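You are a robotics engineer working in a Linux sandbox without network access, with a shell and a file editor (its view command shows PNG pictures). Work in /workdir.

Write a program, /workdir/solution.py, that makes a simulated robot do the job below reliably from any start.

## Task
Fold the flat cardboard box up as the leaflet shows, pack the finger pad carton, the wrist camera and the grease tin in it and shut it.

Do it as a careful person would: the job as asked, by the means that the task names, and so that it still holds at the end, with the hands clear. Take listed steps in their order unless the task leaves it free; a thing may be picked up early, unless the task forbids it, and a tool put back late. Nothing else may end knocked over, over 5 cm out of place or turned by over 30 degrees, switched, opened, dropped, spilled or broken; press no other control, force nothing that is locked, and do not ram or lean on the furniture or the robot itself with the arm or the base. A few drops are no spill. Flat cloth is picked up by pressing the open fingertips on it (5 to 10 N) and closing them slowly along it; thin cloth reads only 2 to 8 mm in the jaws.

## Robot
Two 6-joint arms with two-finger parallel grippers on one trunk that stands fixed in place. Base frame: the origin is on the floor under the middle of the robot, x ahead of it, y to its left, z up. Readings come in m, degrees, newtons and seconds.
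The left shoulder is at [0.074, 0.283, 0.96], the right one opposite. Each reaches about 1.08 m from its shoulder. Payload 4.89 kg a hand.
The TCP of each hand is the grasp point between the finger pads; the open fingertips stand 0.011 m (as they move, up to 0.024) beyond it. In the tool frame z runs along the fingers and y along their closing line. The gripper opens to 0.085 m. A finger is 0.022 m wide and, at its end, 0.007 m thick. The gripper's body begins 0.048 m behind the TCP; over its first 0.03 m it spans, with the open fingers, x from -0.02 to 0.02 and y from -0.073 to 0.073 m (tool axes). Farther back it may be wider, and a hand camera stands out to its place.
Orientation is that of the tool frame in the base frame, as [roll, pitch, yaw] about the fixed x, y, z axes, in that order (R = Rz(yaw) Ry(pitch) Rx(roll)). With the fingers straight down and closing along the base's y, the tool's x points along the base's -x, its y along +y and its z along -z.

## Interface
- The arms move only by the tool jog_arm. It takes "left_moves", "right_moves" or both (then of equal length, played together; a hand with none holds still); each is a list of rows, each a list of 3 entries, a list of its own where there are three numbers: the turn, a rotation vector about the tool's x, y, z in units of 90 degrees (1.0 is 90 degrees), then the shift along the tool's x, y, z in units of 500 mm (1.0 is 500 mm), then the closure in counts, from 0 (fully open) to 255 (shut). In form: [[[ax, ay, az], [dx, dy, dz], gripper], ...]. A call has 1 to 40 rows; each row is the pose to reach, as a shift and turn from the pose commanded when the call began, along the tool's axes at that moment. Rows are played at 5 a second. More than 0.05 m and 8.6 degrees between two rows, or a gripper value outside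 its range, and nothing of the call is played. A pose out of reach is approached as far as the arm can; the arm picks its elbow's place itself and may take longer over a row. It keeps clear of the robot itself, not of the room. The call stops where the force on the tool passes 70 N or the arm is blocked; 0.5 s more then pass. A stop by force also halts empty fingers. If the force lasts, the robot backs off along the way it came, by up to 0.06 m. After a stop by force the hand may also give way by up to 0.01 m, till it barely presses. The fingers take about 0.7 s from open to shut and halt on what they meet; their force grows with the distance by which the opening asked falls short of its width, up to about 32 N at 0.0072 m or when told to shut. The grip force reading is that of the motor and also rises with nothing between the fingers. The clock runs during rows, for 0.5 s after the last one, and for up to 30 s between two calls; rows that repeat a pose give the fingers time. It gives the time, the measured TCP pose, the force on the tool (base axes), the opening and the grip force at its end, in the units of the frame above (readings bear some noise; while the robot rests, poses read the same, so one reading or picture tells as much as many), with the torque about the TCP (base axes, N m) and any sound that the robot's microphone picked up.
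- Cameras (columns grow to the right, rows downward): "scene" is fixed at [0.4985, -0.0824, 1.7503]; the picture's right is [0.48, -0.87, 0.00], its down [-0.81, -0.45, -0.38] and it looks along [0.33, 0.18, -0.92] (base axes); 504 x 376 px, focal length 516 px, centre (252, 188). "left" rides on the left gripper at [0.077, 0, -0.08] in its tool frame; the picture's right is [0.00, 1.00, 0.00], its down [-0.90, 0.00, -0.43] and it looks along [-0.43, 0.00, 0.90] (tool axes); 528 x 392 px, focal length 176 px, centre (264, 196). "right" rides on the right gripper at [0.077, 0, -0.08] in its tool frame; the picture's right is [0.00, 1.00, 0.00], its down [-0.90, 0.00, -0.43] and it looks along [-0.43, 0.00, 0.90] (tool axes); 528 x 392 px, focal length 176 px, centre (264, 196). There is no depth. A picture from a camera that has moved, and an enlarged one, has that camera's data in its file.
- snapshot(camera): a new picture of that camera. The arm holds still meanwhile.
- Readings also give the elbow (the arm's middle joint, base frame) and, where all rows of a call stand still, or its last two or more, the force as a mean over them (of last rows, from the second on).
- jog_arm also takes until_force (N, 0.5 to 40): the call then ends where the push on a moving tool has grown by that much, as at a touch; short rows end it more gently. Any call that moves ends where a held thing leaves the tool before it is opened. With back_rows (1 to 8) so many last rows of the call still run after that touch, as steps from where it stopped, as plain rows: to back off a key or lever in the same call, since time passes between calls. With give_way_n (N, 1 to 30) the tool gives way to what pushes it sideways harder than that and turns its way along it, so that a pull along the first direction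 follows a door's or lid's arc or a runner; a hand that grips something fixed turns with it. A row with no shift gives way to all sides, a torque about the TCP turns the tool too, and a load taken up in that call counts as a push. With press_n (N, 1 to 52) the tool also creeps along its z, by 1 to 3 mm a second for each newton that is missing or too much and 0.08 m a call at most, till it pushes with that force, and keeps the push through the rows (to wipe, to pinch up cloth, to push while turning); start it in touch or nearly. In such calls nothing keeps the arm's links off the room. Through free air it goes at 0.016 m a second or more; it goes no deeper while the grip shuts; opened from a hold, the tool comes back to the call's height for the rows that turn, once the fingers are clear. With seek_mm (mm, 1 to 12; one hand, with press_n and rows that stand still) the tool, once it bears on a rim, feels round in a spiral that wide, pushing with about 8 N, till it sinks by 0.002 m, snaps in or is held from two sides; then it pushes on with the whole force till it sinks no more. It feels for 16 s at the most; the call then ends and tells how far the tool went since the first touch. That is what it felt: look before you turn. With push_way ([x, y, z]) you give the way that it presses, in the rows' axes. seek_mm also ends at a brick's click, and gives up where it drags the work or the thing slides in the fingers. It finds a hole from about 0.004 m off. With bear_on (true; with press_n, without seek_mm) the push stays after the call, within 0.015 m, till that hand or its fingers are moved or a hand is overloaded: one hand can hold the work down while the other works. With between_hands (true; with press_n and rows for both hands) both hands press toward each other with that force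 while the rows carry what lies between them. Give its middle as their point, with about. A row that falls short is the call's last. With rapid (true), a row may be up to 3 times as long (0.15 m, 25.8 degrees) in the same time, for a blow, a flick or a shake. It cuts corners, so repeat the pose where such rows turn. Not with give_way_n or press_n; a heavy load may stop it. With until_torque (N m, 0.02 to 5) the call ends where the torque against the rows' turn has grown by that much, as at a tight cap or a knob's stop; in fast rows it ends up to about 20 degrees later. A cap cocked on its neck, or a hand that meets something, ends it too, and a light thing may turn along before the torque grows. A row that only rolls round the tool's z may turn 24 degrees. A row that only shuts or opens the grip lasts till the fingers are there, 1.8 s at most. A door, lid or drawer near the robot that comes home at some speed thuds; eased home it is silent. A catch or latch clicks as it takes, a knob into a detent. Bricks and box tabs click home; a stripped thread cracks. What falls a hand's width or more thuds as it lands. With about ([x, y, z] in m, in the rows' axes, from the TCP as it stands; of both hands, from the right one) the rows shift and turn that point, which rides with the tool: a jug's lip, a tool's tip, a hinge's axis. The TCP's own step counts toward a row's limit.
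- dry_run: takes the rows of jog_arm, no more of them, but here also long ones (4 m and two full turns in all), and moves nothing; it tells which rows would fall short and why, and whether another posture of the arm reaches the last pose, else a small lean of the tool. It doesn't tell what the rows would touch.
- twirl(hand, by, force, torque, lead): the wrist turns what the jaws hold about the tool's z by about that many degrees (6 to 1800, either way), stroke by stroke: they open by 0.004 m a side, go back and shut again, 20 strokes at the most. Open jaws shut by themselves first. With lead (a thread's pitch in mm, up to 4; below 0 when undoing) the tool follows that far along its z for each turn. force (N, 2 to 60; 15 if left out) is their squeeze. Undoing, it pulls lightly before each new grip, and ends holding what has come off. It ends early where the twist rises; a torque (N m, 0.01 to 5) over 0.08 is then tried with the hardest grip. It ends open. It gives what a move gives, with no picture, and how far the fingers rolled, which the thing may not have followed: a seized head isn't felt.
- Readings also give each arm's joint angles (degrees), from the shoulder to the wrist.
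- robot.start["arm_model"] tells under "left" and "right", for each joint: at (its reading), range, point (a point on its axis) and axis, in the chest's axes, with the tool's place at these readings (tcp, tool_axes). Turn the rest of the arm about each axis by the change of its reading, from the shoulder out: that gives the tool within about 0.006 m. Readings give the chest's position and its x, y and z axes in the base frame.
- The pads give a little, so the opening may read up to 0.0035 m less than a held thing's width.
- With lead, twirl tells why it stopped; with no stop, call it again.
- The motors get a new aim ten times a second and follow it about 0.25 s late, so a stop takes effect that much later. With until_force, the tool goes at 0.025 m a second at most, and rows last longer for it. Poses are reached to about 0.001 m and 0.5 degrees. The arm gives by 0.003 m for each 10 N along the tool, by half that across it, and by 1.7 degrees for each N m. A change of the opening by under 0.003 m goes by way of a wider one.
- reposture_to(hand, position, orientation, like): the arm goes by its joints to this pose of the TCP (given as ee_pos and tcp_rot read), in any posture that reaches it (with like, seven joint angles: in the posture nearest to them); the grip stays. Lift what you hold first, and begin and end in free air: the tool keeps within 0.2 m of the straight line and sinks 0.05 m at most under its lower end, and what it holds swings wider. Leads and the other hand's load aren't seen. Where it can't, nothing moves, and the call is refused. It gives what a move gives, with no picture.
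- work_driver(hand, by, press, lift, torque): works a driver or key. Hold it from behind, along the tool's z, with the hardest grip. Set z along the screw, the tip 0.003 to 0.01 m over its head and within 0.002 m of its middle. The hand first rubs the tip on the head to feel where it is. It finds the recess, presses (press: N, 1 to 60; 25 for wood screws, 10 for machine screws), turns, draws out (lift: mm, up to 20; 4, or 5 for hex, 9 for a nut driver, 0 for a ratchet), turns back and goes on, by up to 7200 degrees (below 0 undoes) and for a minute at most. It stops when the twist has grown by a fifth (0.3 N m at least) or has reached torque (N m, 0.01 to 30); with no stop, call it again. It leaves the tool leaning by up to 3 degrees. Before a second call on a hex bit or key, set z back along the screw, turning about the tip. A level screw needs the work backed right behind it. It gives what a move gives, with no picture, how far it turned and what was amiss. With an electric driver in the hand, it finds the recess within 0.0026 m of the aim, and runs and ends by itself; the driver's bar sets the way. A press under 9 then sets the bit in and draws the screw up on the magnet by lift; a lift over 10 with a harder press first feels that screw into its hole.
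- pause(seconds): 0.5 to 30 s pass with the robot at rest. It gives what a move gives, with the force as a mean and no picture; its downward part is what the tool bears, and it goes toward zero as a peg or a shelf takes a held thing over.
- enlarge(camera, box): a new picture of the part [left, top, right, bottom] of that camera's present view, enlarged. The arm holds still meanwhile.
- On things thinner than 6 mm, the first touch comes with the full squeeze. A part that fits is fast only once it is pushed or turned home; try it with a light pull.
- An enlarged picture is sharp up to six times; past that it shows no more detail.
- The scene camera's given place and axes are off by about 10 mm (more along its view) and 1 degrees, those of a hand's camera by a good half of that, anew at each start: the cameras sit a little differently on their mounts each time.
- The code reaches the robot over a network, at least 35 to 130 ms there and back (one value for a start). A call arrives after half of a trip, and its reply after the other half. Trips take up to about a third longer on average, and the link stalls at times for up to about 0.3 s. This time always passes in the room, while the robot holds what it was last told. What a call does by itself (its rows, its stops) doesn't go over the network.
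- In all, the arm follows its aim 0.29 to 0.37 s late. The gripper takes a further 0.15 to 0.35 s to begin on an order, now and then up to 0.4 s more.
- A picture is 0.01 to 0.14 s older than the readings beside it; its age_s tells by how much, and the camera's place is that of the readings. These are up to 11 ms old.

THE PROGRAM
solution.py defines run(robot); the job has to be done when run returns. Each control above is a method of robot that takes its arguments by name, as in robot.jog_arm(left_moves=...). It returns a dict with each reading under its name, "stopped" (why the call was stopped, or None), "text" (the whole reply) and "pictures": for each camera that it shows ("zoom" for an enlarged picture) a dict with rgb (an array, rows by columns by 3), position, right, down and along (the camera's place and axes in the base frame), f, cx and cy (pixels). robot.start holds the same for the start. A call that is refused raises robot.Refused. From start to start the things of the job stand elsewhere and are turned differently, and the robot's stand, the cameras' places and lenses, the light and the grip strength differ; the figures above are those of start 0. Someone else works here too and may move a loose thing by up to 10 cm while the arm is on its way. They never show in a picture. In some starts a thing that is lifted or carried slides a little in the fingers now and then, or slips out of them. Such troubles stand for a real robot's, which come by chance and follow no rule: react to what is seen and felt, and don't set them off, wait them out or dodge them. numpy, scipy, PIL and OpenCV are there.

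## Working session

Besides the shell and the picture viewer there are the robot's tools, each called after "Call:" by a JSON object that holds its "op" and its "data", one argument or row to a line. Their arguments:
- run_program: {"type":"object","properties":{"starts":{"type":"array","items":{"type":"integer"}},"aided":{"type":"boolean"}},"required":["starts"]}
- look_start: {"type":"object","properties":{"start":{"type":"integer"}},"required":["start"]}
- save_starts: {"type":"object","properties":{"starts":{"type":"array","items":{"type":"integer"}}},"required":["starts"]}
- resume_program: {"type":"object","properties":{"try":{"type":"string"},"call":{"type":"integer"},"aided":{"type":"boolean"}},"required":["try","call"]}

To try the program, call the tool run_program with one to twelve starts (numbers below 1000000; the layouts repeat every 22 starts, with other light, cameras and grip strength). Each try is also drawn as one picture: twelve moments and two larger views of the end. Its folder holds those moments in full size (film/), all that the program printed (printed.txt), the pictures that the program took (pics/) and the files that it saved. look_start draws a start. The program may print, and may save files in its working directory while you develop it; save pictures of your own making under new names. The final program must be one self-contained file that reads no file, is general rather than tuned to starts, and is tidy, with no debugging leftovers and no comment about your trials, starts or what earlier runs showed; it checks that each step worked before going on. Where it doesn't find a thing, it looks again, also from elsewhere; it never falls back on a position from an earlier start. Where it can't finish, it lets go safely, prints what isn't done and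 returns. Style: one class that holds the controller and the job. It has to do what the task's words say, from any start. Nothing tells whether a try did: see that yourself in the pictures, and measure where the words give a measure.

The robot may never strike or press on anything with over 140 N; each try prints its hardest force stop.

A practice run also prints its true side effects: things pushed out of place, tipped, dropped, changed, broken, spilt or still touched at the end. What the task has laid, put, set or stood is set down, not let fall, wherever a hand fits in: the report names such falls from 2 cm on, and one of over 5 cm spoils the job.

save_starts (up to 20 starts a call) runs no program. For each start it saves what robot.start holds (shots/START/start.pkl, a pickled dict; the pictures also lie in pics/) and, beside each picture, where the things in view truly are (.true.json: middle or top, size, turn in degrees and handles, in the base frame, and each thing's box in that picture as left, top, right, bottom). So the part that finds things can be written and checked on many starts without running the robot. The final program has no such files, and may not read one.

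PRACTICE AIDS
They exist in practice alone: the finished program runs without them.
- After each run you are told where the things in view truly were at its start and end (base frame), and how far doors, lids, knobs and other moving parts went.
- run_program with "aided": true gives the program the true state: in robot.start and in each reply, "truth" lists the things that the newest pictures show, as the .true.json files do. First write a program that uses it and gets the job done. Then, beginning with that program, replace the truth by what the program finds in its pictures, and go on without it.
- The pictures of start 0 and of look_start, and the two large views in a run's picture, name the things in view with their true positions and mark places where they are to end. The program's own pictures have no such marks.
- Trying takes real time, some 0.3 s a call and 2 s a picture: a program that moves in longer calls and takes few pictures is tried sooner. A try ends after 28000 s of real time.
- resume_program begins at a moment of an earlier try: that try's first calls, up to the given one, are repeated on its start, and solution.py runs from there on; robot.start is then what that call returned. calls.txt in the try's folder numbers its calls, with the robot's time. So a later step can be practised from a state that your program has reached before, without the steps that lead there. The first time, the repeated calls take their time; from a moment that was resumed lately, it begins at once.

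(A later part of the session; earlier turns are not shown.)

View /tmp/a.png

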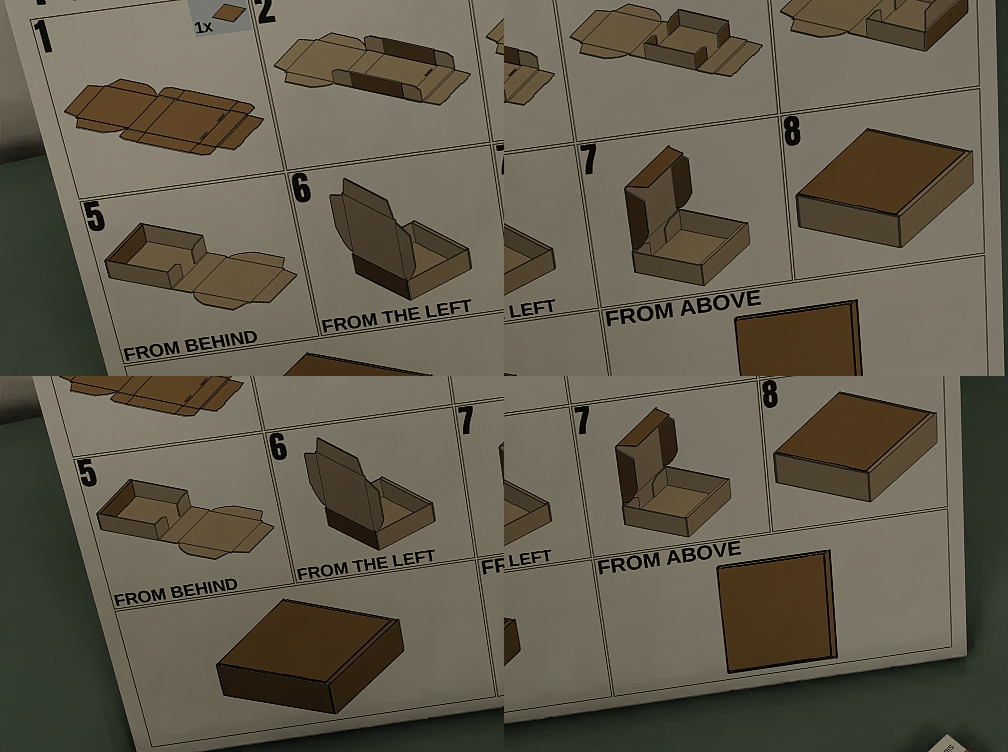

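View /tmp/b.png

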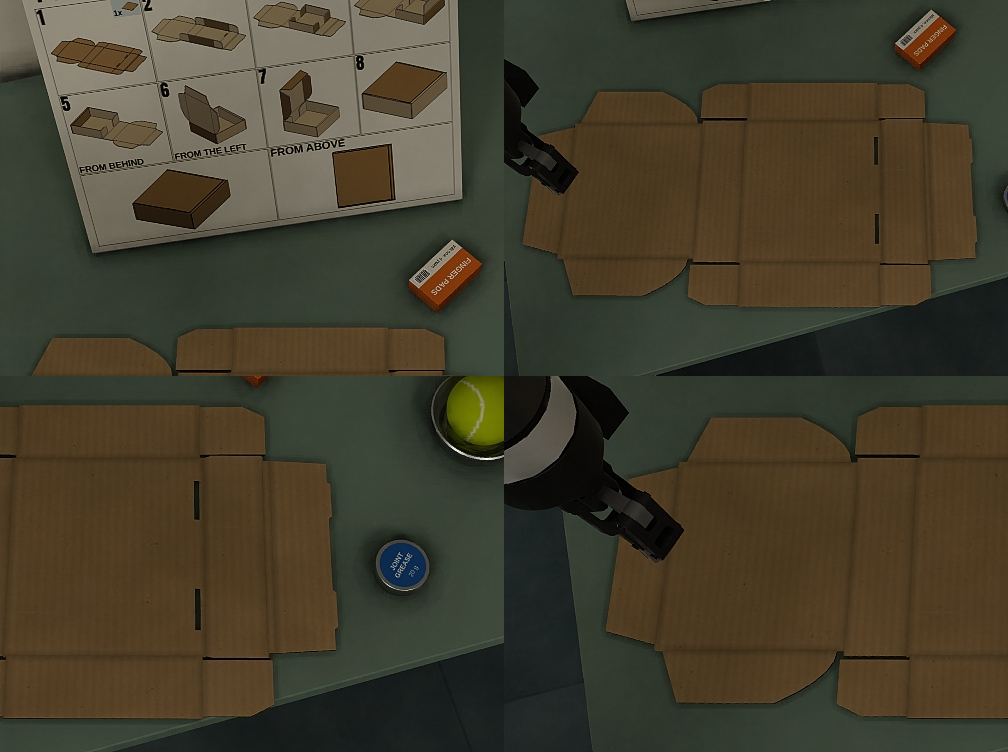

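View /tmp/c.png

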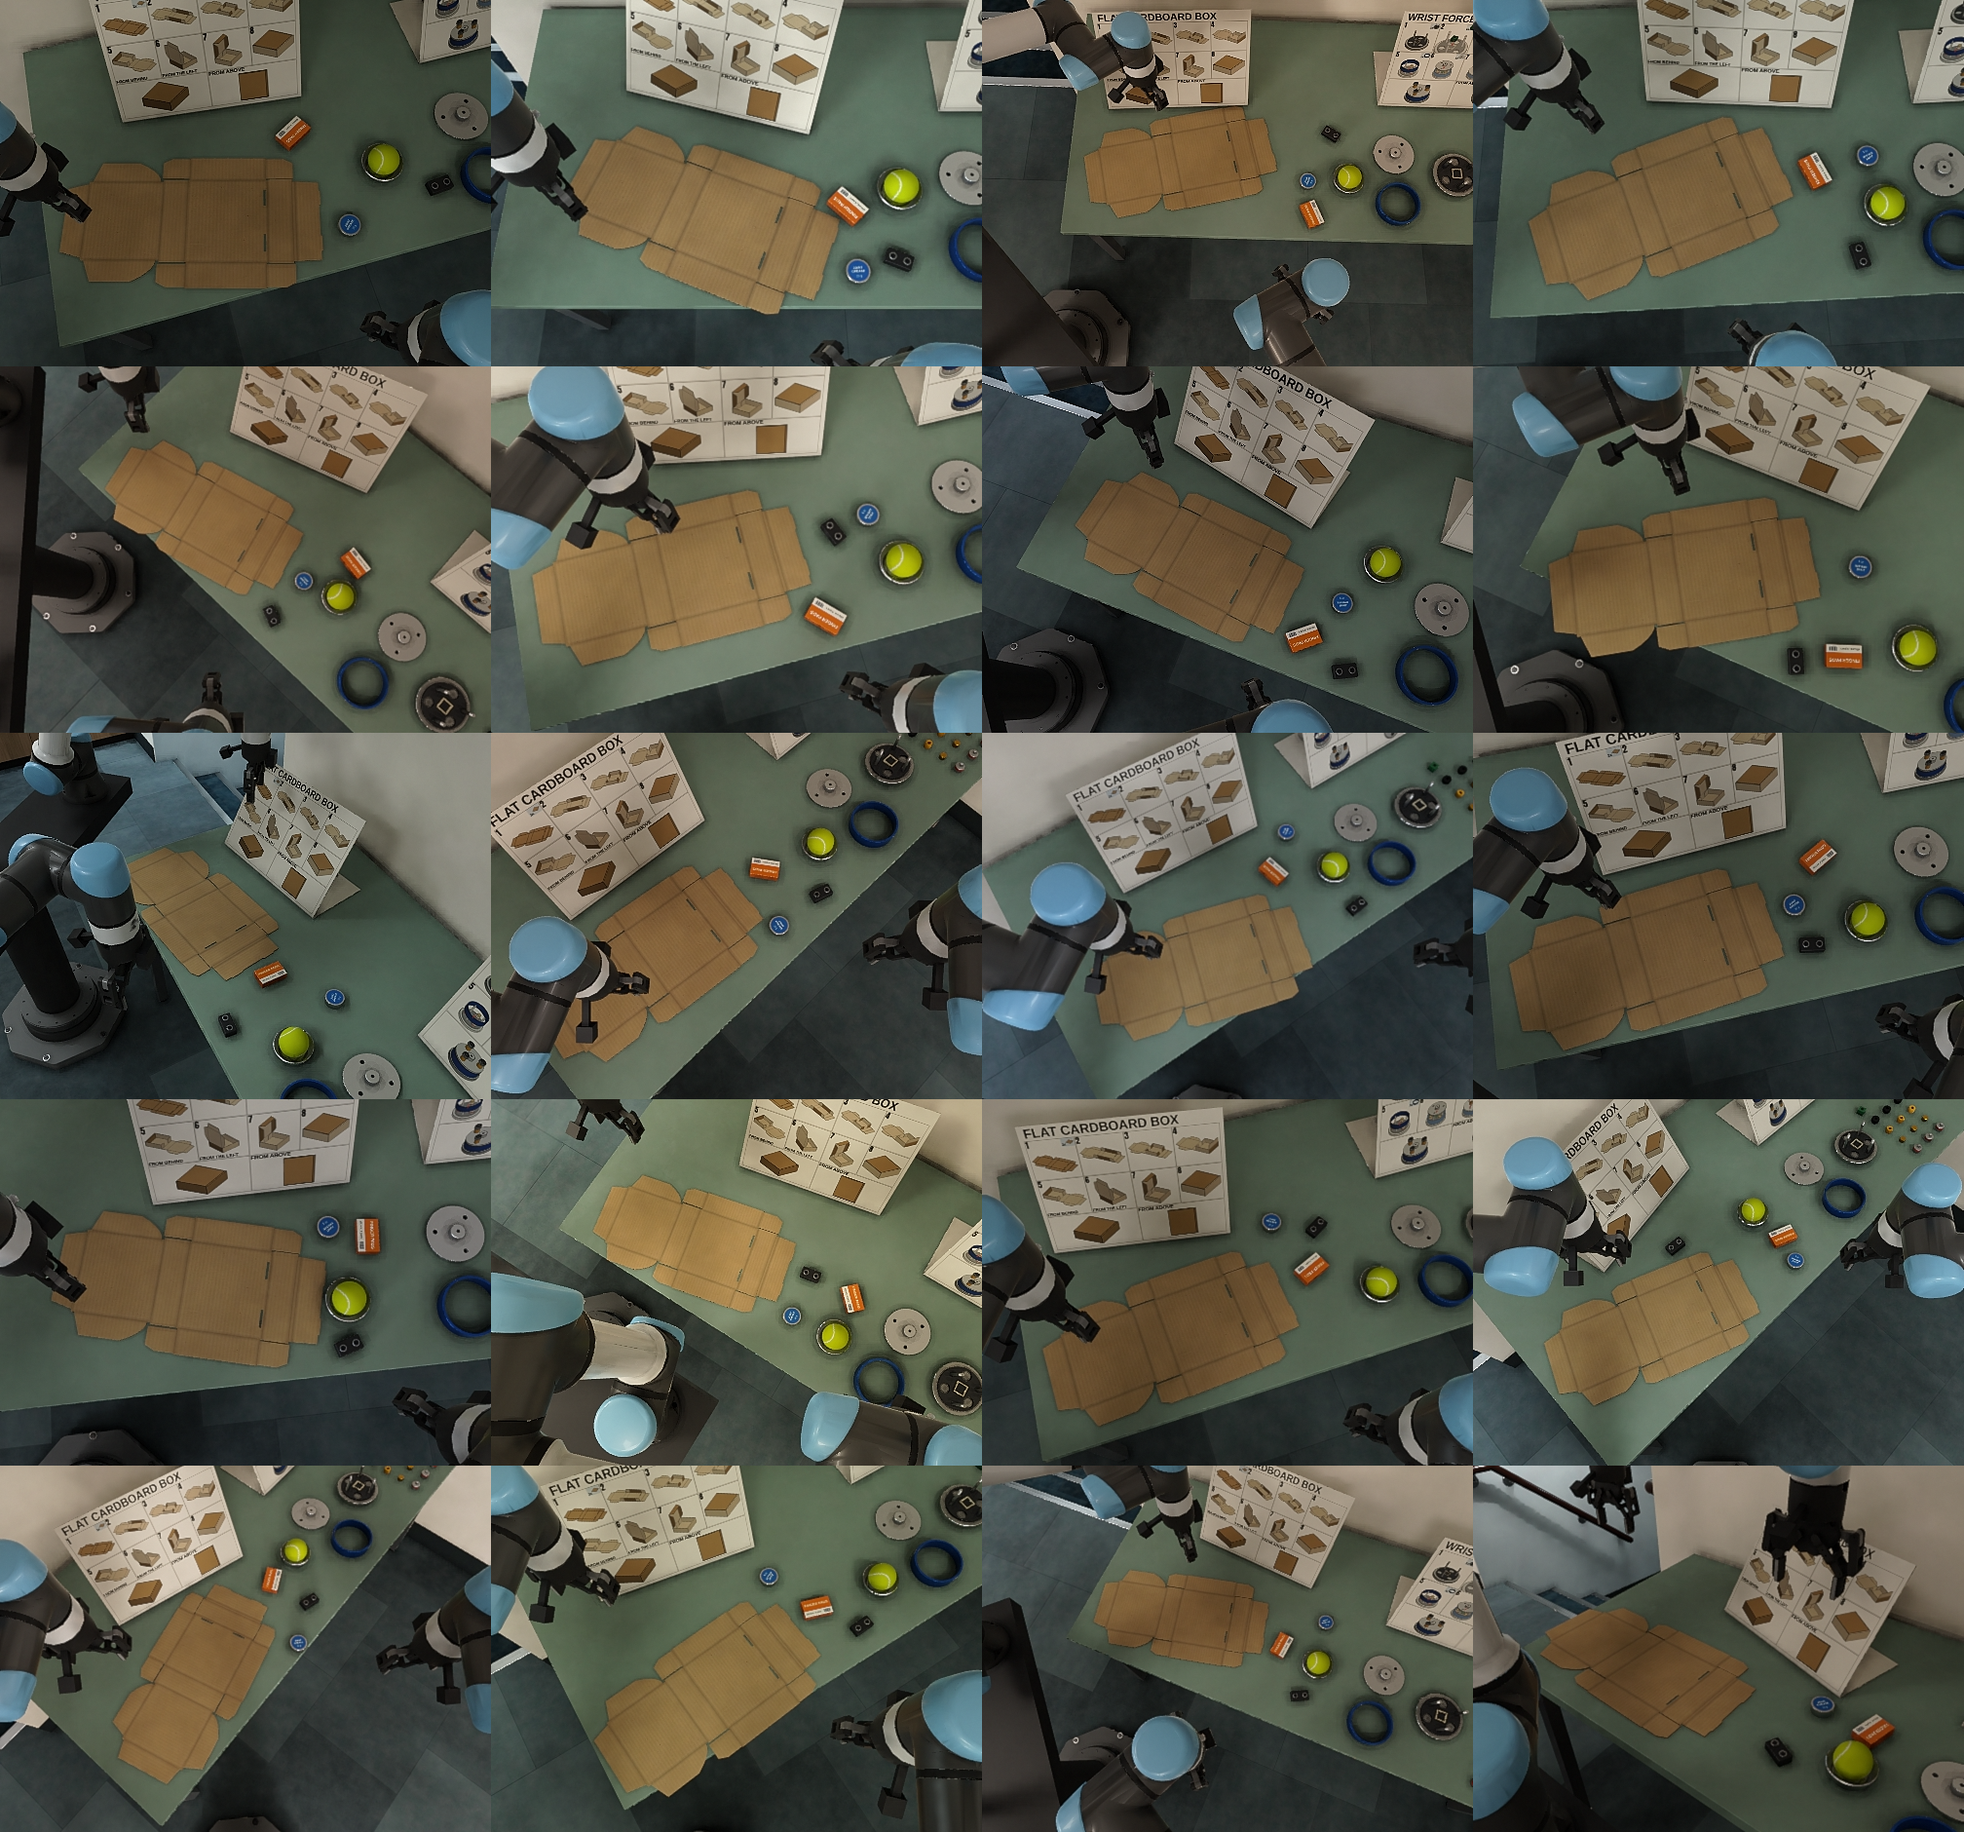

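View /workdir/runs/002_start0/film.png

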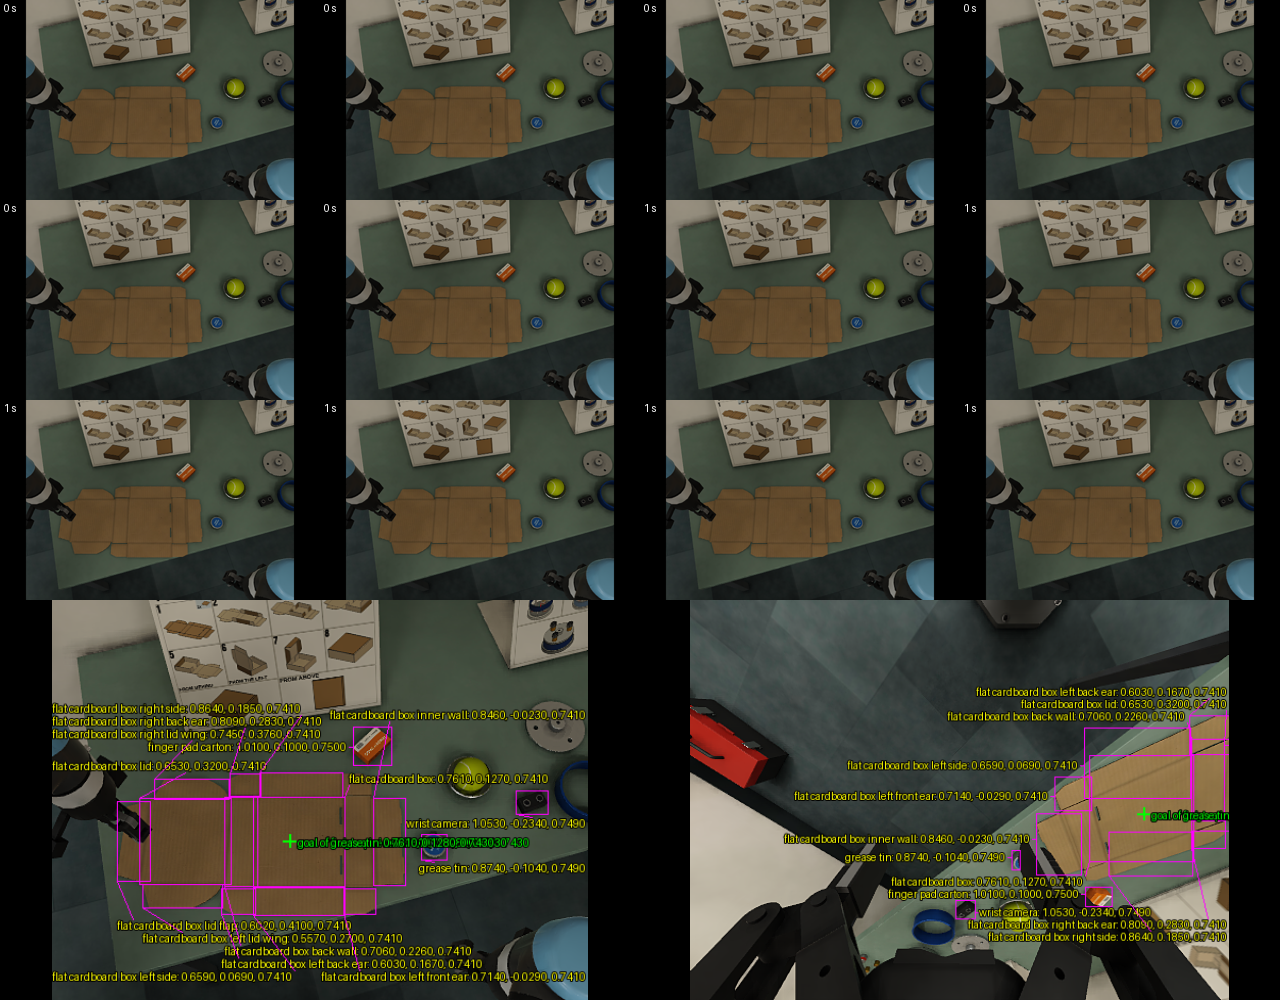

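```bash
cd /workdir; cat > /tmp/t.py <<'E'
import json,pickle,numpy as np
np.set_printoptions(precision=3,suppress=True,linewidth=200)
for s in range(20):
    T={}
    for c in('scene','left','right'):
        for t in json.load(open(f'shots/{s}/pics/000_{c}.true.json'))['things']: T[t['name']]=t
    b=T['flat cardboard box']; c=np.array(b['centre']); a=np.radians(b['yaw'])
    R=np.array([[np.cos(a),-np.sin(a),0],[np.sin(a),np.cos(a),0],[0,0,1]])
    st=pickle.load(open(f'shots/{s}/start.pkl','rb'))
    print(s,c,b['size'],b['yaw'],T['flat cardboard box inside']['size'],[ (n[:6],(R.T@(np.array(T[n]['centre'])-c))[:2],T[n]['size'] if s<3 else '') for n in('finger pad carton','wrist camera','grease tin') if n in T])
    if s in (0,1,7):
        for n,t in T.items():
            if 'pivot' in t: print('   ',n,'c',R.T@(np.array(t['centre'])-c),'p',R.T@(np.array(t['pivot'])-c),'ax',R.T@np.array(t['axis']),[R.T@(np.array(h)-c) for h in t.get('handles',[])],t['shut_open'])
    print('      ',st['left_ee_pos'],st['right_ee_pos'],st['chest position'],st['pictures']['scene']['position'],st['pictures']['scene']['f'],st['pictures']['left']['f'],st['pictures']['scene']['rgb'].shape,len(T))
E
python3 /tmp/t.py
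cat > solution.py <<'E'
def run(robot):
    for b in ([35,25,145,90],[140,15,250,80],[35,70,145,125],[140,60,250,120],[35,25,95,85],[85,25,145,75],[140,20,200,70],[190,20,250,70]):
        robot.enlarge(camera='scene',box=b)
E
```

```text
0 [0.761 0.127 0.741] [0.183, 0.173, 0.003] 29.0 [0.156, 0.136] [('finger', array([ 0.205, -0.144]), [0.07, 0.044, 0.02]), ('wrist ', array([ 0.08 , -0.457]), [0.052, 0.03, 0.019]), ('grease', array([-0.013, -0.257]), [0.046, 0.046, 0.019])]
    flat cardboard box lid c [-0.001  0.221  0.   ] p [-0.    0.14  0.  ] ax [0.998 0.007 0.   ] [] [90.0, 0.0]
    flat cardboard box lid flap c [-0.002  0.325  0.   ] p [-0.002  0.302  0.   ] ax [0.998 0.007 0.   ] [array([-0.003,  0.34 ,  0.   ])] [90.0, 0.0]
    flat cardboard box left lid wing c [-0.109  0.224  0.   ] p [-0.088  0.22   0.   ] ax [-0.007  0.998  0.   ] [array([-0.126,  0.235,  0.   ])] [90.0, 0.0]
    flat cardboard box right lid wing c [0.107 0.226 0.   ] p [0.086 0.222 0.   ] ax [ 0.007 -0.998  0.   ] [array([0.122, 0.237, 0.   ])] [90.0, 0.0]
    flat cardboard box back wall c [-0.     0.113  0.   ] p [-0.     0.086  0.   ] ax [0.998 0.007 0.   ] [] [90.0, 0.0]
    flat cardboard box left back ear c [-0.119  0.112  0.   ] p [-0.119  0.082  0.   ] ax [0.998 0.007 0.   ] [array([-0.108,  0.134,  0.   ])] [90.0, 0.0]
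    flat cardboard box right back ear c [0.118 0.113 0.   ] p [0.119 0.084 0.   ] ax [0.998 0.007 0.   ] [array([0.113, 0.136, 0.   ])] [90.0, 0.0]
    flat cardboard box left front ear c [-0.117 -0.114  0.   ] p [-0.118 -0.085  0.   ] ax [-0.998 -0.007  0.   ] [array([-0.107, -0.136,  0.   ])] [90.0, 0.0]
    flat cardboard box left side c [-0.117 -0.001  0.   ] p [-0.091 -0.001  0.   ] ax [-0.007  0.998  0.   ] [] [90.0, 0.0]
    flat cardboard box inner wall c [ 0.002 -0.172  0.   ] p [ 0.001 -0.146  0.   ] ax [-0.998 -0.007  0.   ] [array([ 0.002, -0.191,  0.   ])] [90.0, 0.0]
    flat cardboard box right side c [0.118 0.001 0.   ] p [0.092 0.001 0.   ] ax [ 0.007 -0.998  0.   ] [] [90.0, 0.0]
       [0.5879, 0.34, 0.9719] [0.6532, -0.2502, 0.9825] [0.0001, 0.0002, 0.9601] [ 0.498 -0.082  1.75 ] 516.5 175.5 (376, 504, 3) 16
1 [0.792 0.026 0.741] [0.183, 0.173, 0.003] 24.0 [0.156, 0.136] [('finger', array([ 0.114, -0.203]), [0.07, 0.044, 0.02]), ('wrist ', array([ 0.044, -0.326]), [0.052, 0.03, 0.019]), ('grease', array([-0.008, -0.258]), [0.046, 0.046, 0.019])]
    flat cardboard box left lid wing c [-0.107  0.225  0.   ] p [-0.086  0.221  0.   ] ax [0.005 0.994 0.   ] [array([-0.123,  0.238,  0.   ])] [90.0, 0.0]
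    flat cardboard box left back ear c [-0.118  0.113  0.   ] p [-0.118  0.083  0.   ] ax [ 0.994 -0.005  0.   ] [array([-0.107,  0.135,  0.   ])] [90.0, 0.0]
    flat cardboard box lid c [0.001 0.222 0.   ] p [0.001 0.14  0.   ] ax [ 0.994 -0.005  0.   ] [] [90.0, 0.0]
    flat cardboard box lid flap c [0.001 0.325 0.   ] p [0.001 0.303 0.   ] ax [ 0.994 -0.005  0.   ] [array([0.001, 0.34 , 0.   ])] [90.0, 0.0]
    flat cardboard box back wall c [0.    0.114 0.   ] p [0.    0.086 0.   ] ax [ 0.994 -0.005  0.   ] [] [90.0, 0.0]
    flat cardboard box left side c [-0.118  0.     0.   ] p [-0.092  0.     0.   ] ax [0.005 0.994 0.   ] [] [90.0, 0.0]
    flat cardboard box right lid wing c [0.109 0.224 0.   ] p [0.088 0.221 0.   ] ax [-0.005 -0.994  0.   ] [array([0.125, 0.237, 0.   ])] [90.0, 0.0]
    flat cardboard box right back ear c [0.118 0.113 0.   ] p [0.119 0.083 0.   ] ax [ 0.994 -0.005  0.   ] [array([0.114, 0.135, 0.   ])] [90.0, 0.0]
    flat cardboard box left front ear c [-0.119 -0.112  0.   ] p [-0.119 -0.083  0.   ] ax [-0.994  0.005  0.   ] [array([-0.108, -0.135,  0.   ])] [90.0, 0.0]
    flat cardboard box inner wall c [-0.    -0.173  0.   ] p [-0.001 -0.146  0.   ] ax [-0.994  0.005  0.   ] [array([-0.  , -0.19,  0.  ])] [90.0, 0.0]
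    flat cardboard box right side c [ 0.118 -0.     0.   ] p [ 0.092 -0.     0.   ] ax [-0.005 -0.994  0.   ] [] [90.0, 0.0]
       [0.5846, 0.1779, 1.0098] [0.672, -0.3059, 1.0743] [-0.0001, -0.0, 0.9599] [ 0.574 -0.203  1.694] 504.5 175.5 (376, 504, 3) 16
2 [0.758 0.026 0.741] [0.183, 0.173, 0.003] 58.0 [0.156, 0.136] [('finger', array([-0.235, -0.262]), [0.07, 0.044, 0.02]), ('wrist ', array([-0.006, -0.383]), [0.052, 0.03, 0.019]), ('grease', array([-0.138, -0.275]), [0.046, 0.046, 0.019])]
       [0.7055, 0.1846, 0.9729] [0.6082, -0.428, 1.0359] [-0.0, -0.0001, 0.9601] [ 0.41  -0.37   2.116] 516.5 175.5 (376, 504, 3) 16
3 [0.772 0.081 0.741] [0.183, 0.173, 0.003] 64.0 [0.156, 0.136] [('finger', array([-0.056, -0.26 ]), ''), ('wrist ', array([-0.256, -0.269]), ''), ('grease', array([-0.068, -0.38 ]), '')]
       [0.7009, 0.2773, 0.9841] [0.6155, -0.2329, 0.9942] [-0.0002, -0.0001, 0.9599] [ 0.593 -0.161  1.76 ] 503.8 175.5 (376, 504, 3) 16
4 [0.686 0.061 0.741] [0.183, 0.173, 0.003] 59.0 [0.156, 0.136] [('finger', array([ 0.077, -0.355]), ''), ('wrist ', array([-0.151, -0.226]), ''), ('grease', array([-0.031, -0.258]), '')]
       [0.5361, 0.262, 1.0122] [0.6804, -0.3541, 1.0368] [-0.0001, 0.0, 0.96] [ 0.751 -0.176  1.77 ] 402.5 175.5 (376, 504, 3) 16
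5 [0.64  0.196 0.741] [0.183, 0.173, 0.003] 45.0 [0.156, 0.136] [('finger', array([-0.159, -0.202]), ''), ('wrist ', array([ 0.005, -0.271]), ''), ('grease', array([ 0.021, -0.351]), '')]
       [0.5976, 0.2694, 1.0659] [0.5361, -0.164, 1.0466] [-0.0001, 0.0, 0.9599] [0.455 0.02  1.753] 516.5 175.5 (376, 504, 3) 16
6 [ 0.706 -0.008  0.741] [0.183, 0.173, 0.003] 39.0 [0.156, 0.136] [('finger', array([-0.066, -0.259]), ''), ('wrist ', array([-0.09 , -0.367]), ''), ('grease', array([ 0.045, -0.305]), '')]
       [0.6591, 0.1911, 0.9926] [0.6501, -0.3658, 1.0191] [-0.0001, -0.0, 0.9599] [ 0.614 -0.312  1.715] 444.7 175.5 (376, 504, 3) 16
7 [0.655 0.152 0.741] [0.183, 0.173, 0.003] 78.0 [0.156, 0.136] [('finger', array([-0.211, -0.215]), ''), ('wrist ', array([-0.204, -0.12 ]), ''), ('grease', array([-0.041, -0.288]), '')]
    flat cardboard box right back ear c [0.119 0.111 0.   ] p [0.12  0.082 0.   ] ax [ 1.004 -0.011  0.   ] [array([0.116, 0.134, 0.   ])] [90.0, 0.0]
    flat cardboard box right side c [ 0.119 -0.001  0.   ] p [ 0.092 -0.001  0.   ] ax [-0.011 -1.004  0.   ] [] [90.0, 0.0]
    flat cardboard box back wall c [0.002 0.113 0.   ] p [0.001 0.086 0.   ] ax [ 1.004 -0.011  0.   ] [] [90.0, 0.0]
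    flat cardboard box right lid wing c [0.11  0.224 0.   ] p [0.089 0.22  0.   ] ax [-0.011 -1.004  0.   ] [array([0.127, 0.236, 0.   ])] [90.0, 0.0]
    flat cardboard box right front ear c [ 0.117 -0.114  0.   ] p [ 0.118 -0.084  0.   ] ax [-1.004  0.011  0.   ] [array([ 0.113, -0.137,  0.   ])] [90.0, 0.0]
    flat cardboard box lid c [0.002 0.221 0.   ] p [0.002 0.139 0.   ] ax [ 1.004 -0.011  0.   ] [] [90.0, 0.0]
    flat cardboard box front wall c [-0.    -0.114  0.   ] p [ 0.    -0.087  0.   ] ax [-1.004  0.011  0.   ] [] [90.0, 0.0]
    flat cardboard box wall top c [-0.    -0.143  0.   ] p [-0.001 -0.14   0.   ] ax [-1.004  0.011  0.   ] [] [90.0, 0.0]
    flat cardboard box left front ear c [-0.118 -0.112  0.   ] p [-0.118 -0.082  0.   ] ax [-1.004  0.011  0.   ] [array([-0.108, -0.134,  0.   ])] [90.0, 0.0]
    flat cardboard box left back ear c [-0.117  0.113  0.   ] p [-0.118  0.083  0.   ] ax [ 1.004 -0.011  0.   ] [array([-0.106,  0.136,  0.   ])] [90.0, 0.0]
       [0.629, 0.3123, 0.9893] [0.6542, -0.2441, 0.9888] [-0.0001, -0.0001, 0.9599] [ 0.58  -0.023  1.774] 516.5 175.5 (376, 504, 3) 16
8 [0.647 0.025 0.741] [0.183, 0.173, 0.003] 54.0 [0.156, 0.136] [('finger', array([ 0.011, -0.255]), ''), ('wrist ', array([-0.159, -0.307]), ''), ('grease', array([ 0.087, -0.405]), '')]
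       [0.702, 0.2878, 1.0067] [0.6666, -0.4048, 1.0183] [-0.0, -0.0, 0.9601] [ 1.02  -0.856  1.767] 516.5 175.5 (376, 504, 3) 16
9 [0.7   0.063 0.741] [0.183, 0.173, 0.003] 39.0 [0.156, 0.136] [('finger', array([ 0.013, -0.281]), ''), ('wrist ', array([-0.121, -0.351]), ''), ('grease', array([-0.123, -0.214]), '')]
       [0.5434, 0.1382, 0.9724] [0.5936, -0.3471, 1.053] [0.0, -0.0001, 0.9601] [ 0.418 -0.07   1.726] 442.9 175.5 (376, 504, 3) 16
10 [0.609 0.026 0.741] [0.183, 0.173, 0.003] 28.0 [0.156, 0.136] [('finger', array([ 0.191, -0.183]), ''), ('wrist ', array([ 0.035, -0.365]), ''), ('grease', array([ 0.296, -0.255]), '')]
       [0.5245, 0.1976, 1.0414] [0.6041, -0.3647, 1.0648] [0.0001, -0.0, 0.96] [ 0.399 -0.028  1.768] 412.1 175.5 (376, 504, 3) 16
11 [0.599 0.151 0.741] [0.183, 0.173, 0.003] 50.0 [0.156, 0.136] [('finger', array([ 0.1  , -0.342]), ''), ('wrist ', array([-0.081, -0.258]), ''), ('grease', array([ 0.011, -0.252]), '')]
       [0.5515, 0.2972, 0.9735] [0.61, -0.2683, 1.0083] [-0.0002, 0.0002, 0.96] [ 0.406 -0.043  1.773] 516.5 175.5 (376, 504, 3) 16
12 [0.708 0.013 0.741] [0.183, 0.173, 0.003] 31.0 [0.156, 0.136] [('finger', array([ 0.15 , -0.275]), ''), ('wrist ', array([-0.081, -0.259]), ''), ('grease', array([ 0.156, -0.192]), '')]
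       [0.5349, 0.1667, 1.079] [0.6919, -0.3714, 1.0612] [-0.0001, -0.0001, 0.9601] [ 0.57  -0.146  1.743] 516.5 175.5 (376, 504, 3) 16
13 [ 0.503 -0.334  0.741] [0.183, 0.173, 0.003] 12.0 [0.156, 0.136] [('finger', array([-0.008, -0.386]), ''), ('wrist ', array([ 0.015, -0.261]), ''), ('grease', array([-0.108, -0.249]), '')]
       [0.5571, -0.0596, 1.0243] [0.3162, -0.7885, 1.0789] [-0.0001, -0.0, 0.9597] [ 0.298 -0.534  1.791] 402.5 175.5 (376, 504, 3) 16
14 [0.677 0.238 0.741] [0.183, 0.173, 0.003] 49.0 [0.156, 0.136] [('finger', array([ 0.028, -0.281]), ''), ('wrist ', array([ 0.125, -0.342]), ''), ('grease', array([ 0.175, -0.244]), '')]
       [0.4835, 0.3688, 1.0683] [0.5431, -0.1379, 1.0669] [0.0, 0.0001, 0.96] [0.379 0.055 1.746] 496.8 175.5 (376, 504, 3) 15
15 [0.593 0.117 0.741] [0.183, 0.173, 0.003] 25.0 [0.156, 0.136] [('finger', array([ 0.088, -0.358]), ''), ('wrist ', array([ 0.187, -0.067]), ''), ('grease', array([ 0.003, -0.352]), '')]
       [0.5891, 0.2438, 1.0775] [0.6245, -0.3116, 0.9871] [-0.0002, 0.0, 0.9599] [0.253 0.022 1.778] 422.6 175.5 (376, 504, 3) 16
16 [0.697 0.033 0.741] [0.183, 0.173, 0.003] 58.0 [0.156, 0.136] [('finger', array([-0.06 , -0.279]), ''), ('wrist ', array([-0.187, -0.263]), ''), ('grease', array([-0.211, -0.129]), '')]
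       [0.5866, 0.2137, 1.0694] [0.5207, -0.3591, 1.0421] [0.0002, -0.0, 0.9599] [ 0.334 -0.035  1.7  ] 380.7 175.5 (376, 504, 3) 16
17 [0.655 0.044 0.741] [0.183, 0.173, 0.003] 50.0 [0.156, 0.136] [('finger', array([ 0.014, -0.266]), ''), ('wrist ', array([-0.089, -0.323]), ''), ('grease', array([ 0.152, -0.223]), '')]
       [0.6652, 0.3103, 1.0503] [0.5208, -0.2076, 1.0793] [-0.0, 0.0, 0.9601] [ 0.41  -0.035  1.723] 429.5 175.5 (376, 504, 3) 16
18 [0.701 0.275 0.741] [0.183, 0.173, 0.003] 58.0 [0.156, 0.136] [('finger', array([-0.052, -0.256]), ''), ('wrist ', array([-0.199, -0.327]), ''), ('grease', array([ 0.044, -0.383]), '')]
       [0.7088, 0.3749, 1.0098] [0.5505, -0.1054, 1.0475] [-0.0001, -0.0001, 0.9601] [ 0.624 -0.124  1.74 ] 351.3 175.5 (376, 504, 3) 16
19 [ 0.507 -0.264  0.741] [0.183, 0.173, 0.003] -2.0 [0.156, 0.136] [('finger', array([ 0.121, -0.446]), ''), ('wrist ', array([-0.032, -0.332]), ''), ('grease', array([ 0.121, -0.338]), '')]
       [0.6201, -0.0423, 1.0033] [0.513, -0.5851, 1.0747] [0.0, -0.0001, 0.9602] [-0.036 -0.832  1.407] 460.0 175.5 (376, 504, 3) 16
```

Call:
{"op": "run_program", "data": {
  "starts": [14],
  "aided": true
}}

```text
start 14: the program ran to its end; ended at 0 s after 8 calls; force stops 0; side effects: none; picture: runs/003_start14/film.png
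truly, at the start (base frame, m): flat cardboard box middle [0.677, 0.238, 0.741], turned 49.0 degrees; finger pad carton middle [0.907, 0.075, 0.75], turned 158.0 degrees; flat cardboard box inside top [0.676, 0.239, 0.743], turned 49.0 degrees; wrist camera middle [1.017, 0.108, 0.749], turned -16.0 degrees; grease tin middle [0.976, 0.21, 0.749], turned -76.0 degrees; flat cardboard box lid middle [0.511, 0.384, 0.741], turned to 0.0 degrees (shut 90.0, open 0.0); flat cardboard box left lid wing middle [0.437, 0.306, 0.741], turned to 0.0 degrees (shut 90.0, open 0.0); flat cardboard box lid flap middle [0.433, 0.453, 0.741], turned to 0.0 degrees (shut 90.0, open 0.0); flat cardboard box back wall middle [0.592, 0.313, 0.741], turned to -0.0 degrees (shut 90.0, open 0.0); flat cardboard box right lid wing middle [0.579, 0.467, 0.741], turned to 0.0 degrees (shut 90.0, open 0.0); flat cardboard box left back ear middle [0.515, 0.224, 0.741], turned to 0.0 degrees (shut 90.0, open 0.0); flat cardboard box right back ear middle [0.67, 0.401, 0.741], turned to 0.0 degrees (shut 90.0, open 0.0); flat cardboard box left side middle [0.599, 0.15, 0.741], turned to 0.0 degrees (shut 90.0, open 0.0); flat cardboard box left front ear middle [0.684, 0.075, 0.741], turned to -0.0 degrees (shut 90.0, open 0.0); flat cardboard box right side middle [0.755, 0.327, 0.741], turned to 0.0 degrees (shut 90.0, open 0.0)
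truly, at the end (base frame, m): flat cardboard box middle [0.677, 0.238, 0.741], turned 49.0 degrees; finger pad carton middle [0.907, 0.075, 0.75], turned 158.0 degrees; flat cardboard box inside top [0.676, 0.239, 0.743], turned 49.0 degrees; wrist camera middle [1.017, 0.108, 0.749], turned -16.0 degrees; grease tin middle [0.976, 0.21, 0.749], turned -76.0 degrees; flat cardboard box lid middle [0.511, 0.384, 0.741], turned to 0.0 degrees (shut 90.0, open 0.0); flat cardboard box left lid wing middle [0.437, 0.306, 0.741], turned to 0.0 degrees (shut 90.0, open 0.0); flat cardboard box lid flap middle [0.433, 0.453, 0.741], turned to 0.0 degrees (shut 90.0, open 0.0); flat cardboard box back wall middle [0.592, 0.313, 0.741], turned to -0.0 degrees (shut 90.0, open 0.0); flat cardboard box right lid wing middle [0.579, 0.467, 0.741], turned to 0.0 degrees (shut 90.0, open 0.0); flat cardboard box left back ear middle [0.515, 0.224, 0.741], turned to 0.0 degrees (shut 90.0, open 0.0); flat cardboard box right back ear middle [0.67, 0.401, 0.741], turned to 0.0 degrees (shut 90.0, open 0.0); flat cardboard box left side middle [0.599, 0.15, 0.741], turned to 0.0 degrees (shut 90.0, open 0.0); flat cardboard box left front ear middle [0.684, 0.075, 0.741], turned to -0.0 degrees (shut 90.0, open 0.0); flat cardboard box right side middle [0.755, 0.327, 0.741], turned to 0.0 degrees (shut 90.0, open 0.0)
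truly, parts that move: flat cardboard box lid turns from 90 (shut) to 0 (open) degrees: 0 at the start, 0 to 0 on the way, 0 at the end; flat cardboard box left lid wing turns from 90 (shut) to 0 (open) degrees: 0 at the start, 0 to 0 on the way, 0 at the end; flat cardboard box lid flap turns from 90 (shut) to 0 (open) degrees: 0 at the start, 0 to 0 on the way, 0 at the end; flat cardboard box back wall turns from 90 (shut) to 0 (open) degrees: -0 at the start, -0 to -0 on the way, -0 at the end; flat cardboard box right lid wing turns from 90 (shut) to 0 (open) degrees: 0 at the start, 0 to 0 on the way, 0 at the end; flat cardboard box left back ear turns from 90 (shut) to 0 (open) degrees: 0 at the start, 0 to 0 on the way, 0 at the end; flat cardboard box right back ear turns from 90 (shut) to 0 (open) degrees: 0 at the start, 0 to 0 on the way, 0 at the end; flat cardboard box left side turns from 90 (shut) to 0 (open) degrees: 0 at the start, 0 to 0 on the way, 0 at the end
```

```bash
cd /workdir; mkdir -p tools; cat > tools/mont.py <<'E'
import sys
from PIL import Image
out=sys.argv[1]; cols=int(sys.argv[2]); sc=float(sys.argv[3])
ims=[Image.open(f).convert('RGB') for f in sys.argv[4:]]
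w=int(max(i.size[0] for i in ims)*sc);h=int(max(i.size[1] for i in ims)*sc)
rows=(len(ims)+cols-1)//cols
W=Image.new('RGB',(w*cols,h*rows))
for k,i in enumerate(ims): W.paste(i.resize((int(i.size[0]*sc),int(i.size[1]*sc)),Image.LANCZOS),((k%cols)*w,(k//cols)*h))
W.save(out)
E
python3 tools/mont.py /tmp/a.png 2 1.3 runs/003_start14/pics/00[5-8]_zoom.png
```

```text
(no output)
```

View /tmp/a.png

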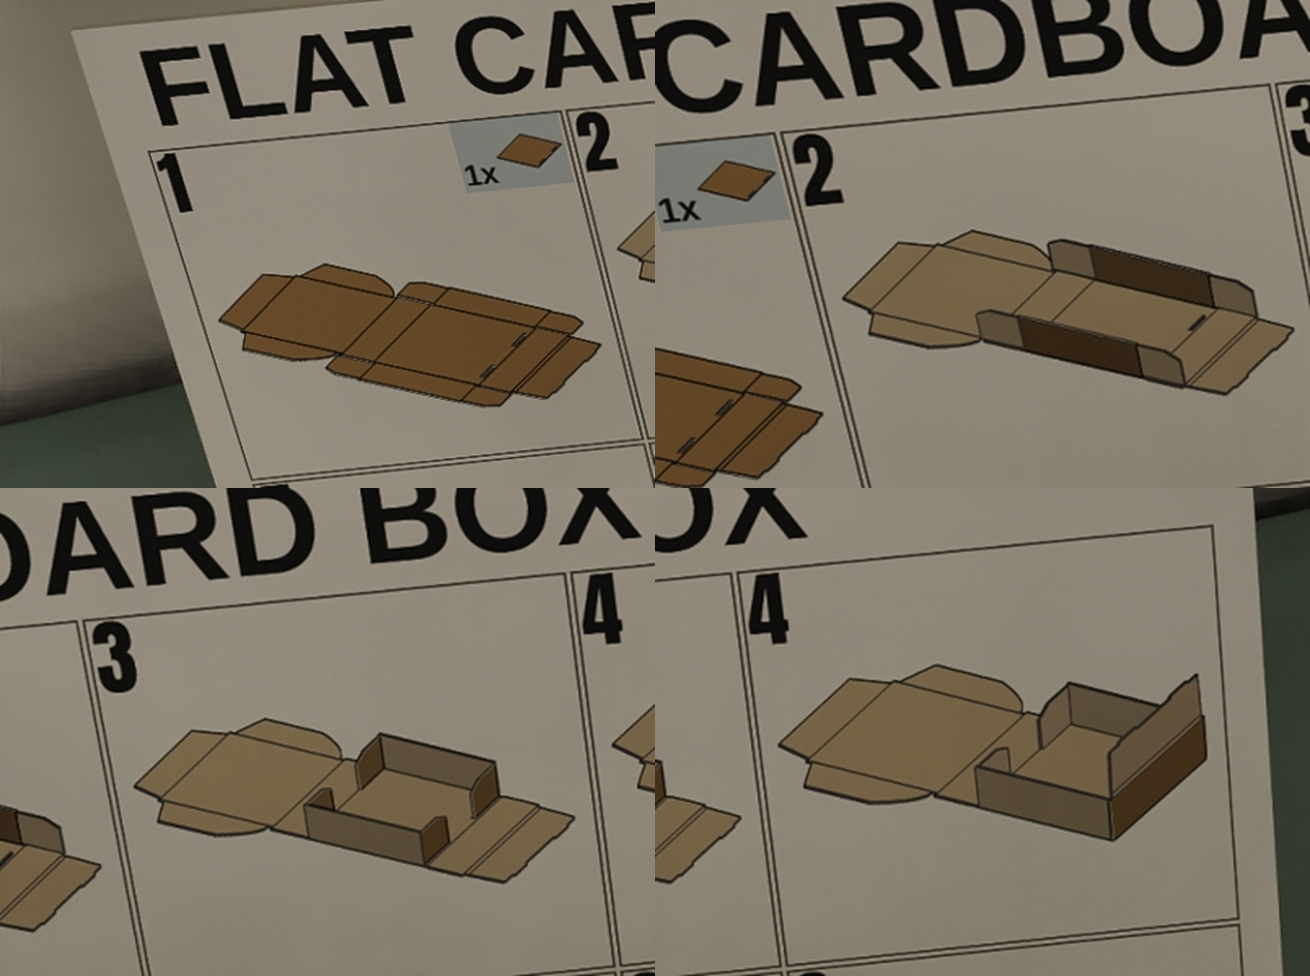

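```bash
cd /workdir; mkdir -p dev; cat > dev/base.py <<'E'
import numpy as np, pickle
from scipy.spatial.transform import Rotation as Rot
np.set_printoptions(precision=4,suppress=True,linewidth=200)
def pose(p,R):
    T=np.eye(4);T[:3,:3]=R;T[:3,3]=p;return T
def rot(axis,deg):
    a=np.array(axis,float);return Rot.from_rotvec(a/np.linalg.norm(a)*np.radians(deg)).as_matrix()
X,Y,Z=np.eye(3)
def toolR(z,x):
    z=np.array(z,float);z/=np.linalg.norm(z);x=np.array(x,float);x=x-z*(x@z);x/=np.linalg.norm(x)
    return np.c_[x,np.cross(z,x),z]
def interp(A,B,ds,da):
    d=np.linalg.norm(B[:3,3]-A[:3,3]);rv=Rot.from_matrix(A[:3,:3].T@B[:3,:3]).as_rotvec()
    n=max(1,int(np.ceil(max(d/ds,np.degrees(np.linalg.norm(rv))/da))))
    return [pose(A[:3,3]+(B[:3,3]-A[:3,3])*k/n,A[:3,:3]@Rot.from_rotvec(rv*k/n).as_matrix()) for k in range(1,n+1)]
class Dev:
    def __init__(s,robot):
        s.r=robot;s.last=robot.start;s.cmd={};s.grip={}
        s.T={}
        s.upd(robot.start)
        for h in('left','right'):
            s.cmd[h]=s.meas(h);s.grip[h]=0 if s.last[h+'_opening']>.08 else 255
    def upd(s,r):
        if 'left_ee_pos' in r: s.last=r
        for t in r.get('truth',[]): s.T[t['name'].replace('flat cardboard box','').strip() or 'box']=t
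        s.fresh=[t['name'].replace('flat cardboard box','').strip() or 'box' for t in r.get('truth',[])]
    def meas(s,h):
        return pose(s.last[h+'_ee_pos'],Rot.from_euler('xyz',s.last[h+'_tcp_rot'],degrees=True).as_matrix())
    def sync(s,h): s.cmd[h]=s.meas(h)
    def F(s,h): return np.array(s.last[h+'_ft_force'])
    def box(s):
        b=s.T['box'];return pose([b['centre'][0],b['centre'][1],.74],rot(Z,b['yaw']))
    def play(s,paths,**kw):
        n=max(len(p) for p in paths.values())
        for i in range(0,n,40):
            a={}
            for h,p in paths.items():
                p=p+[p[-1]]*(n-len(p));C=s.cmd[h];rows=[]
                for T,g in p[i:i+40]:
                    rows.append([(Rot.from_matrix(C[:3,:3].T@T[:3,:3]).as_rotvec()/(np.pi/2)).tolist(),(C[:3,:3].T@(T[:3,3]-C[:3,3])/.5).tolist(),float(g)])
                a[h+'_moves']=rows;s.cmd[h]=T;s.grip[h]=g
            r=s.r.jog_arm(**a,**kw);s.upd(r)
            if r['stopped'] or kw:
                if r['stopped']: print('STOP',r['stopped'])
                for h in paths: s.sync(h)
                if r['stopped']: break
        return r
    def path(s,h,Ts,g=None,ds=.04,da=8):
        A=s.cmd[h];out=[];g=s.grip[h] if g is None else g
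        for B in Ts:
            out+=[(T,g) for T in interp(A,B,ds,da)];A=B
        return out
    def go(s,h,Ts,g=None,ds=.04,da=8,**kw):
        return s.play({h:s.path(h,Ts,g,ds,da)},**kw)
    def angles(s,snap=None):
        if snap: s.upd(s.r.snapshot(camera=snap))
        return {k:t['now'] for k,t in s.T.items() if 'now' in t and k in s.fresh and abs(t['now'])>.5}
    def tip(s,B,p,R,L=.024):
        R=B[:3,:3]@R
        return pose(B[:3,:3]@np.array(p,float)+B[:3,3]-R[:,2]*L,R)
    def rel(s,B,h,L=.024):
        M=np.linalg.inv(B)@s.meas(h);return M[:3,3]+M[:3,2]*L
E
cat > dev/e1.py <<'E'
def run(robot):
    d=Dev(robot);B=d.box();print(B)
    Rl=toolR(-Z,Y);Rr=toolR(-Z,-Y)
    d.play({'left':d.path('left',[d.tip(B,[0.03,.06,.2],Rl),d.tip(B,[0.03,.06,.015],Rl)],255),'right':d.path('right',[d.tip(B,[-.16,-.2,.2],Rr)],255)})
    print(d.last['text']);print(d.last.keys(),d.last['pictures'].keys() if 'pictures' in d.last else None)
    print(d.rel(B,'left'),d.rel(B,'right'))
    d.sync('left');d.sync('right')
    r=d.go('left',[d.tip(B,[0.03,.06,-.005],Rl)],ds=.002,until_force=4);print(r['text']);print(d.rel(B,'left'))
    r=d.play({'left':[(d.cmd['left'],255)]*5},press_n=20,bear_on=True);print(r['text']);print(d.rel(B,'left'))
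    d.go('right',[d.tip(B,[-.16,-.04,.05],Rr),d.tip(B,[-.16,-.04,.01],Rr)]);print(d.rel(B,'right'));d.sync('right')
    r=d.go('right',[d.tip(B,[-.16,-.04,-.005],Rr)],ds=.002,until_force=3);print(d.rel(B,'right'),d.F('right'))
    z0=d.rel(B,'right')[2]
    d.go('right',[d.tip(B,[-.16,-.04,z0+.0015],Rr)]);print(d.rel(B,'right'),d.F('right'))
    r=d.go('right',[d.tip(B,[-.14,-.04,z0+.0015],Rr)],ds=.001,until_force=4);print(d.rel(B,'right'),B[:3,:3].T@d.F('right'))
    p=d.rel(B,'right');x0=p[0];L=-(x0+.007)-.0915
    print('L',L)
    for a in (3,6,10,15,20,30,40,50):
        t=np.radians(a)
        d.go('right',[d.tip(B,[x0+.0005+L*(1-np.cos(t)),-.04,p[2]+L*np.sin(t)],Rr)]*3,ds=.003)
        print(a,d.rel(B,'right'),B[:3,:3].T@d.F('right'),d.angles('scene'),d.T['box']['centre'])
    robot.snapshot(camera='right')
    p=d.rel(B,'right')
    d.go('right',[d.tip(B,p+[-.04,0,0],Rr)],ds=.005)
    print(d.angles('scene'));robot.pause(seconds=5);print(d.angles('scene'))
E
cat dev/base.py dev/e1.py > solution.py
```

```text
(no output)
```

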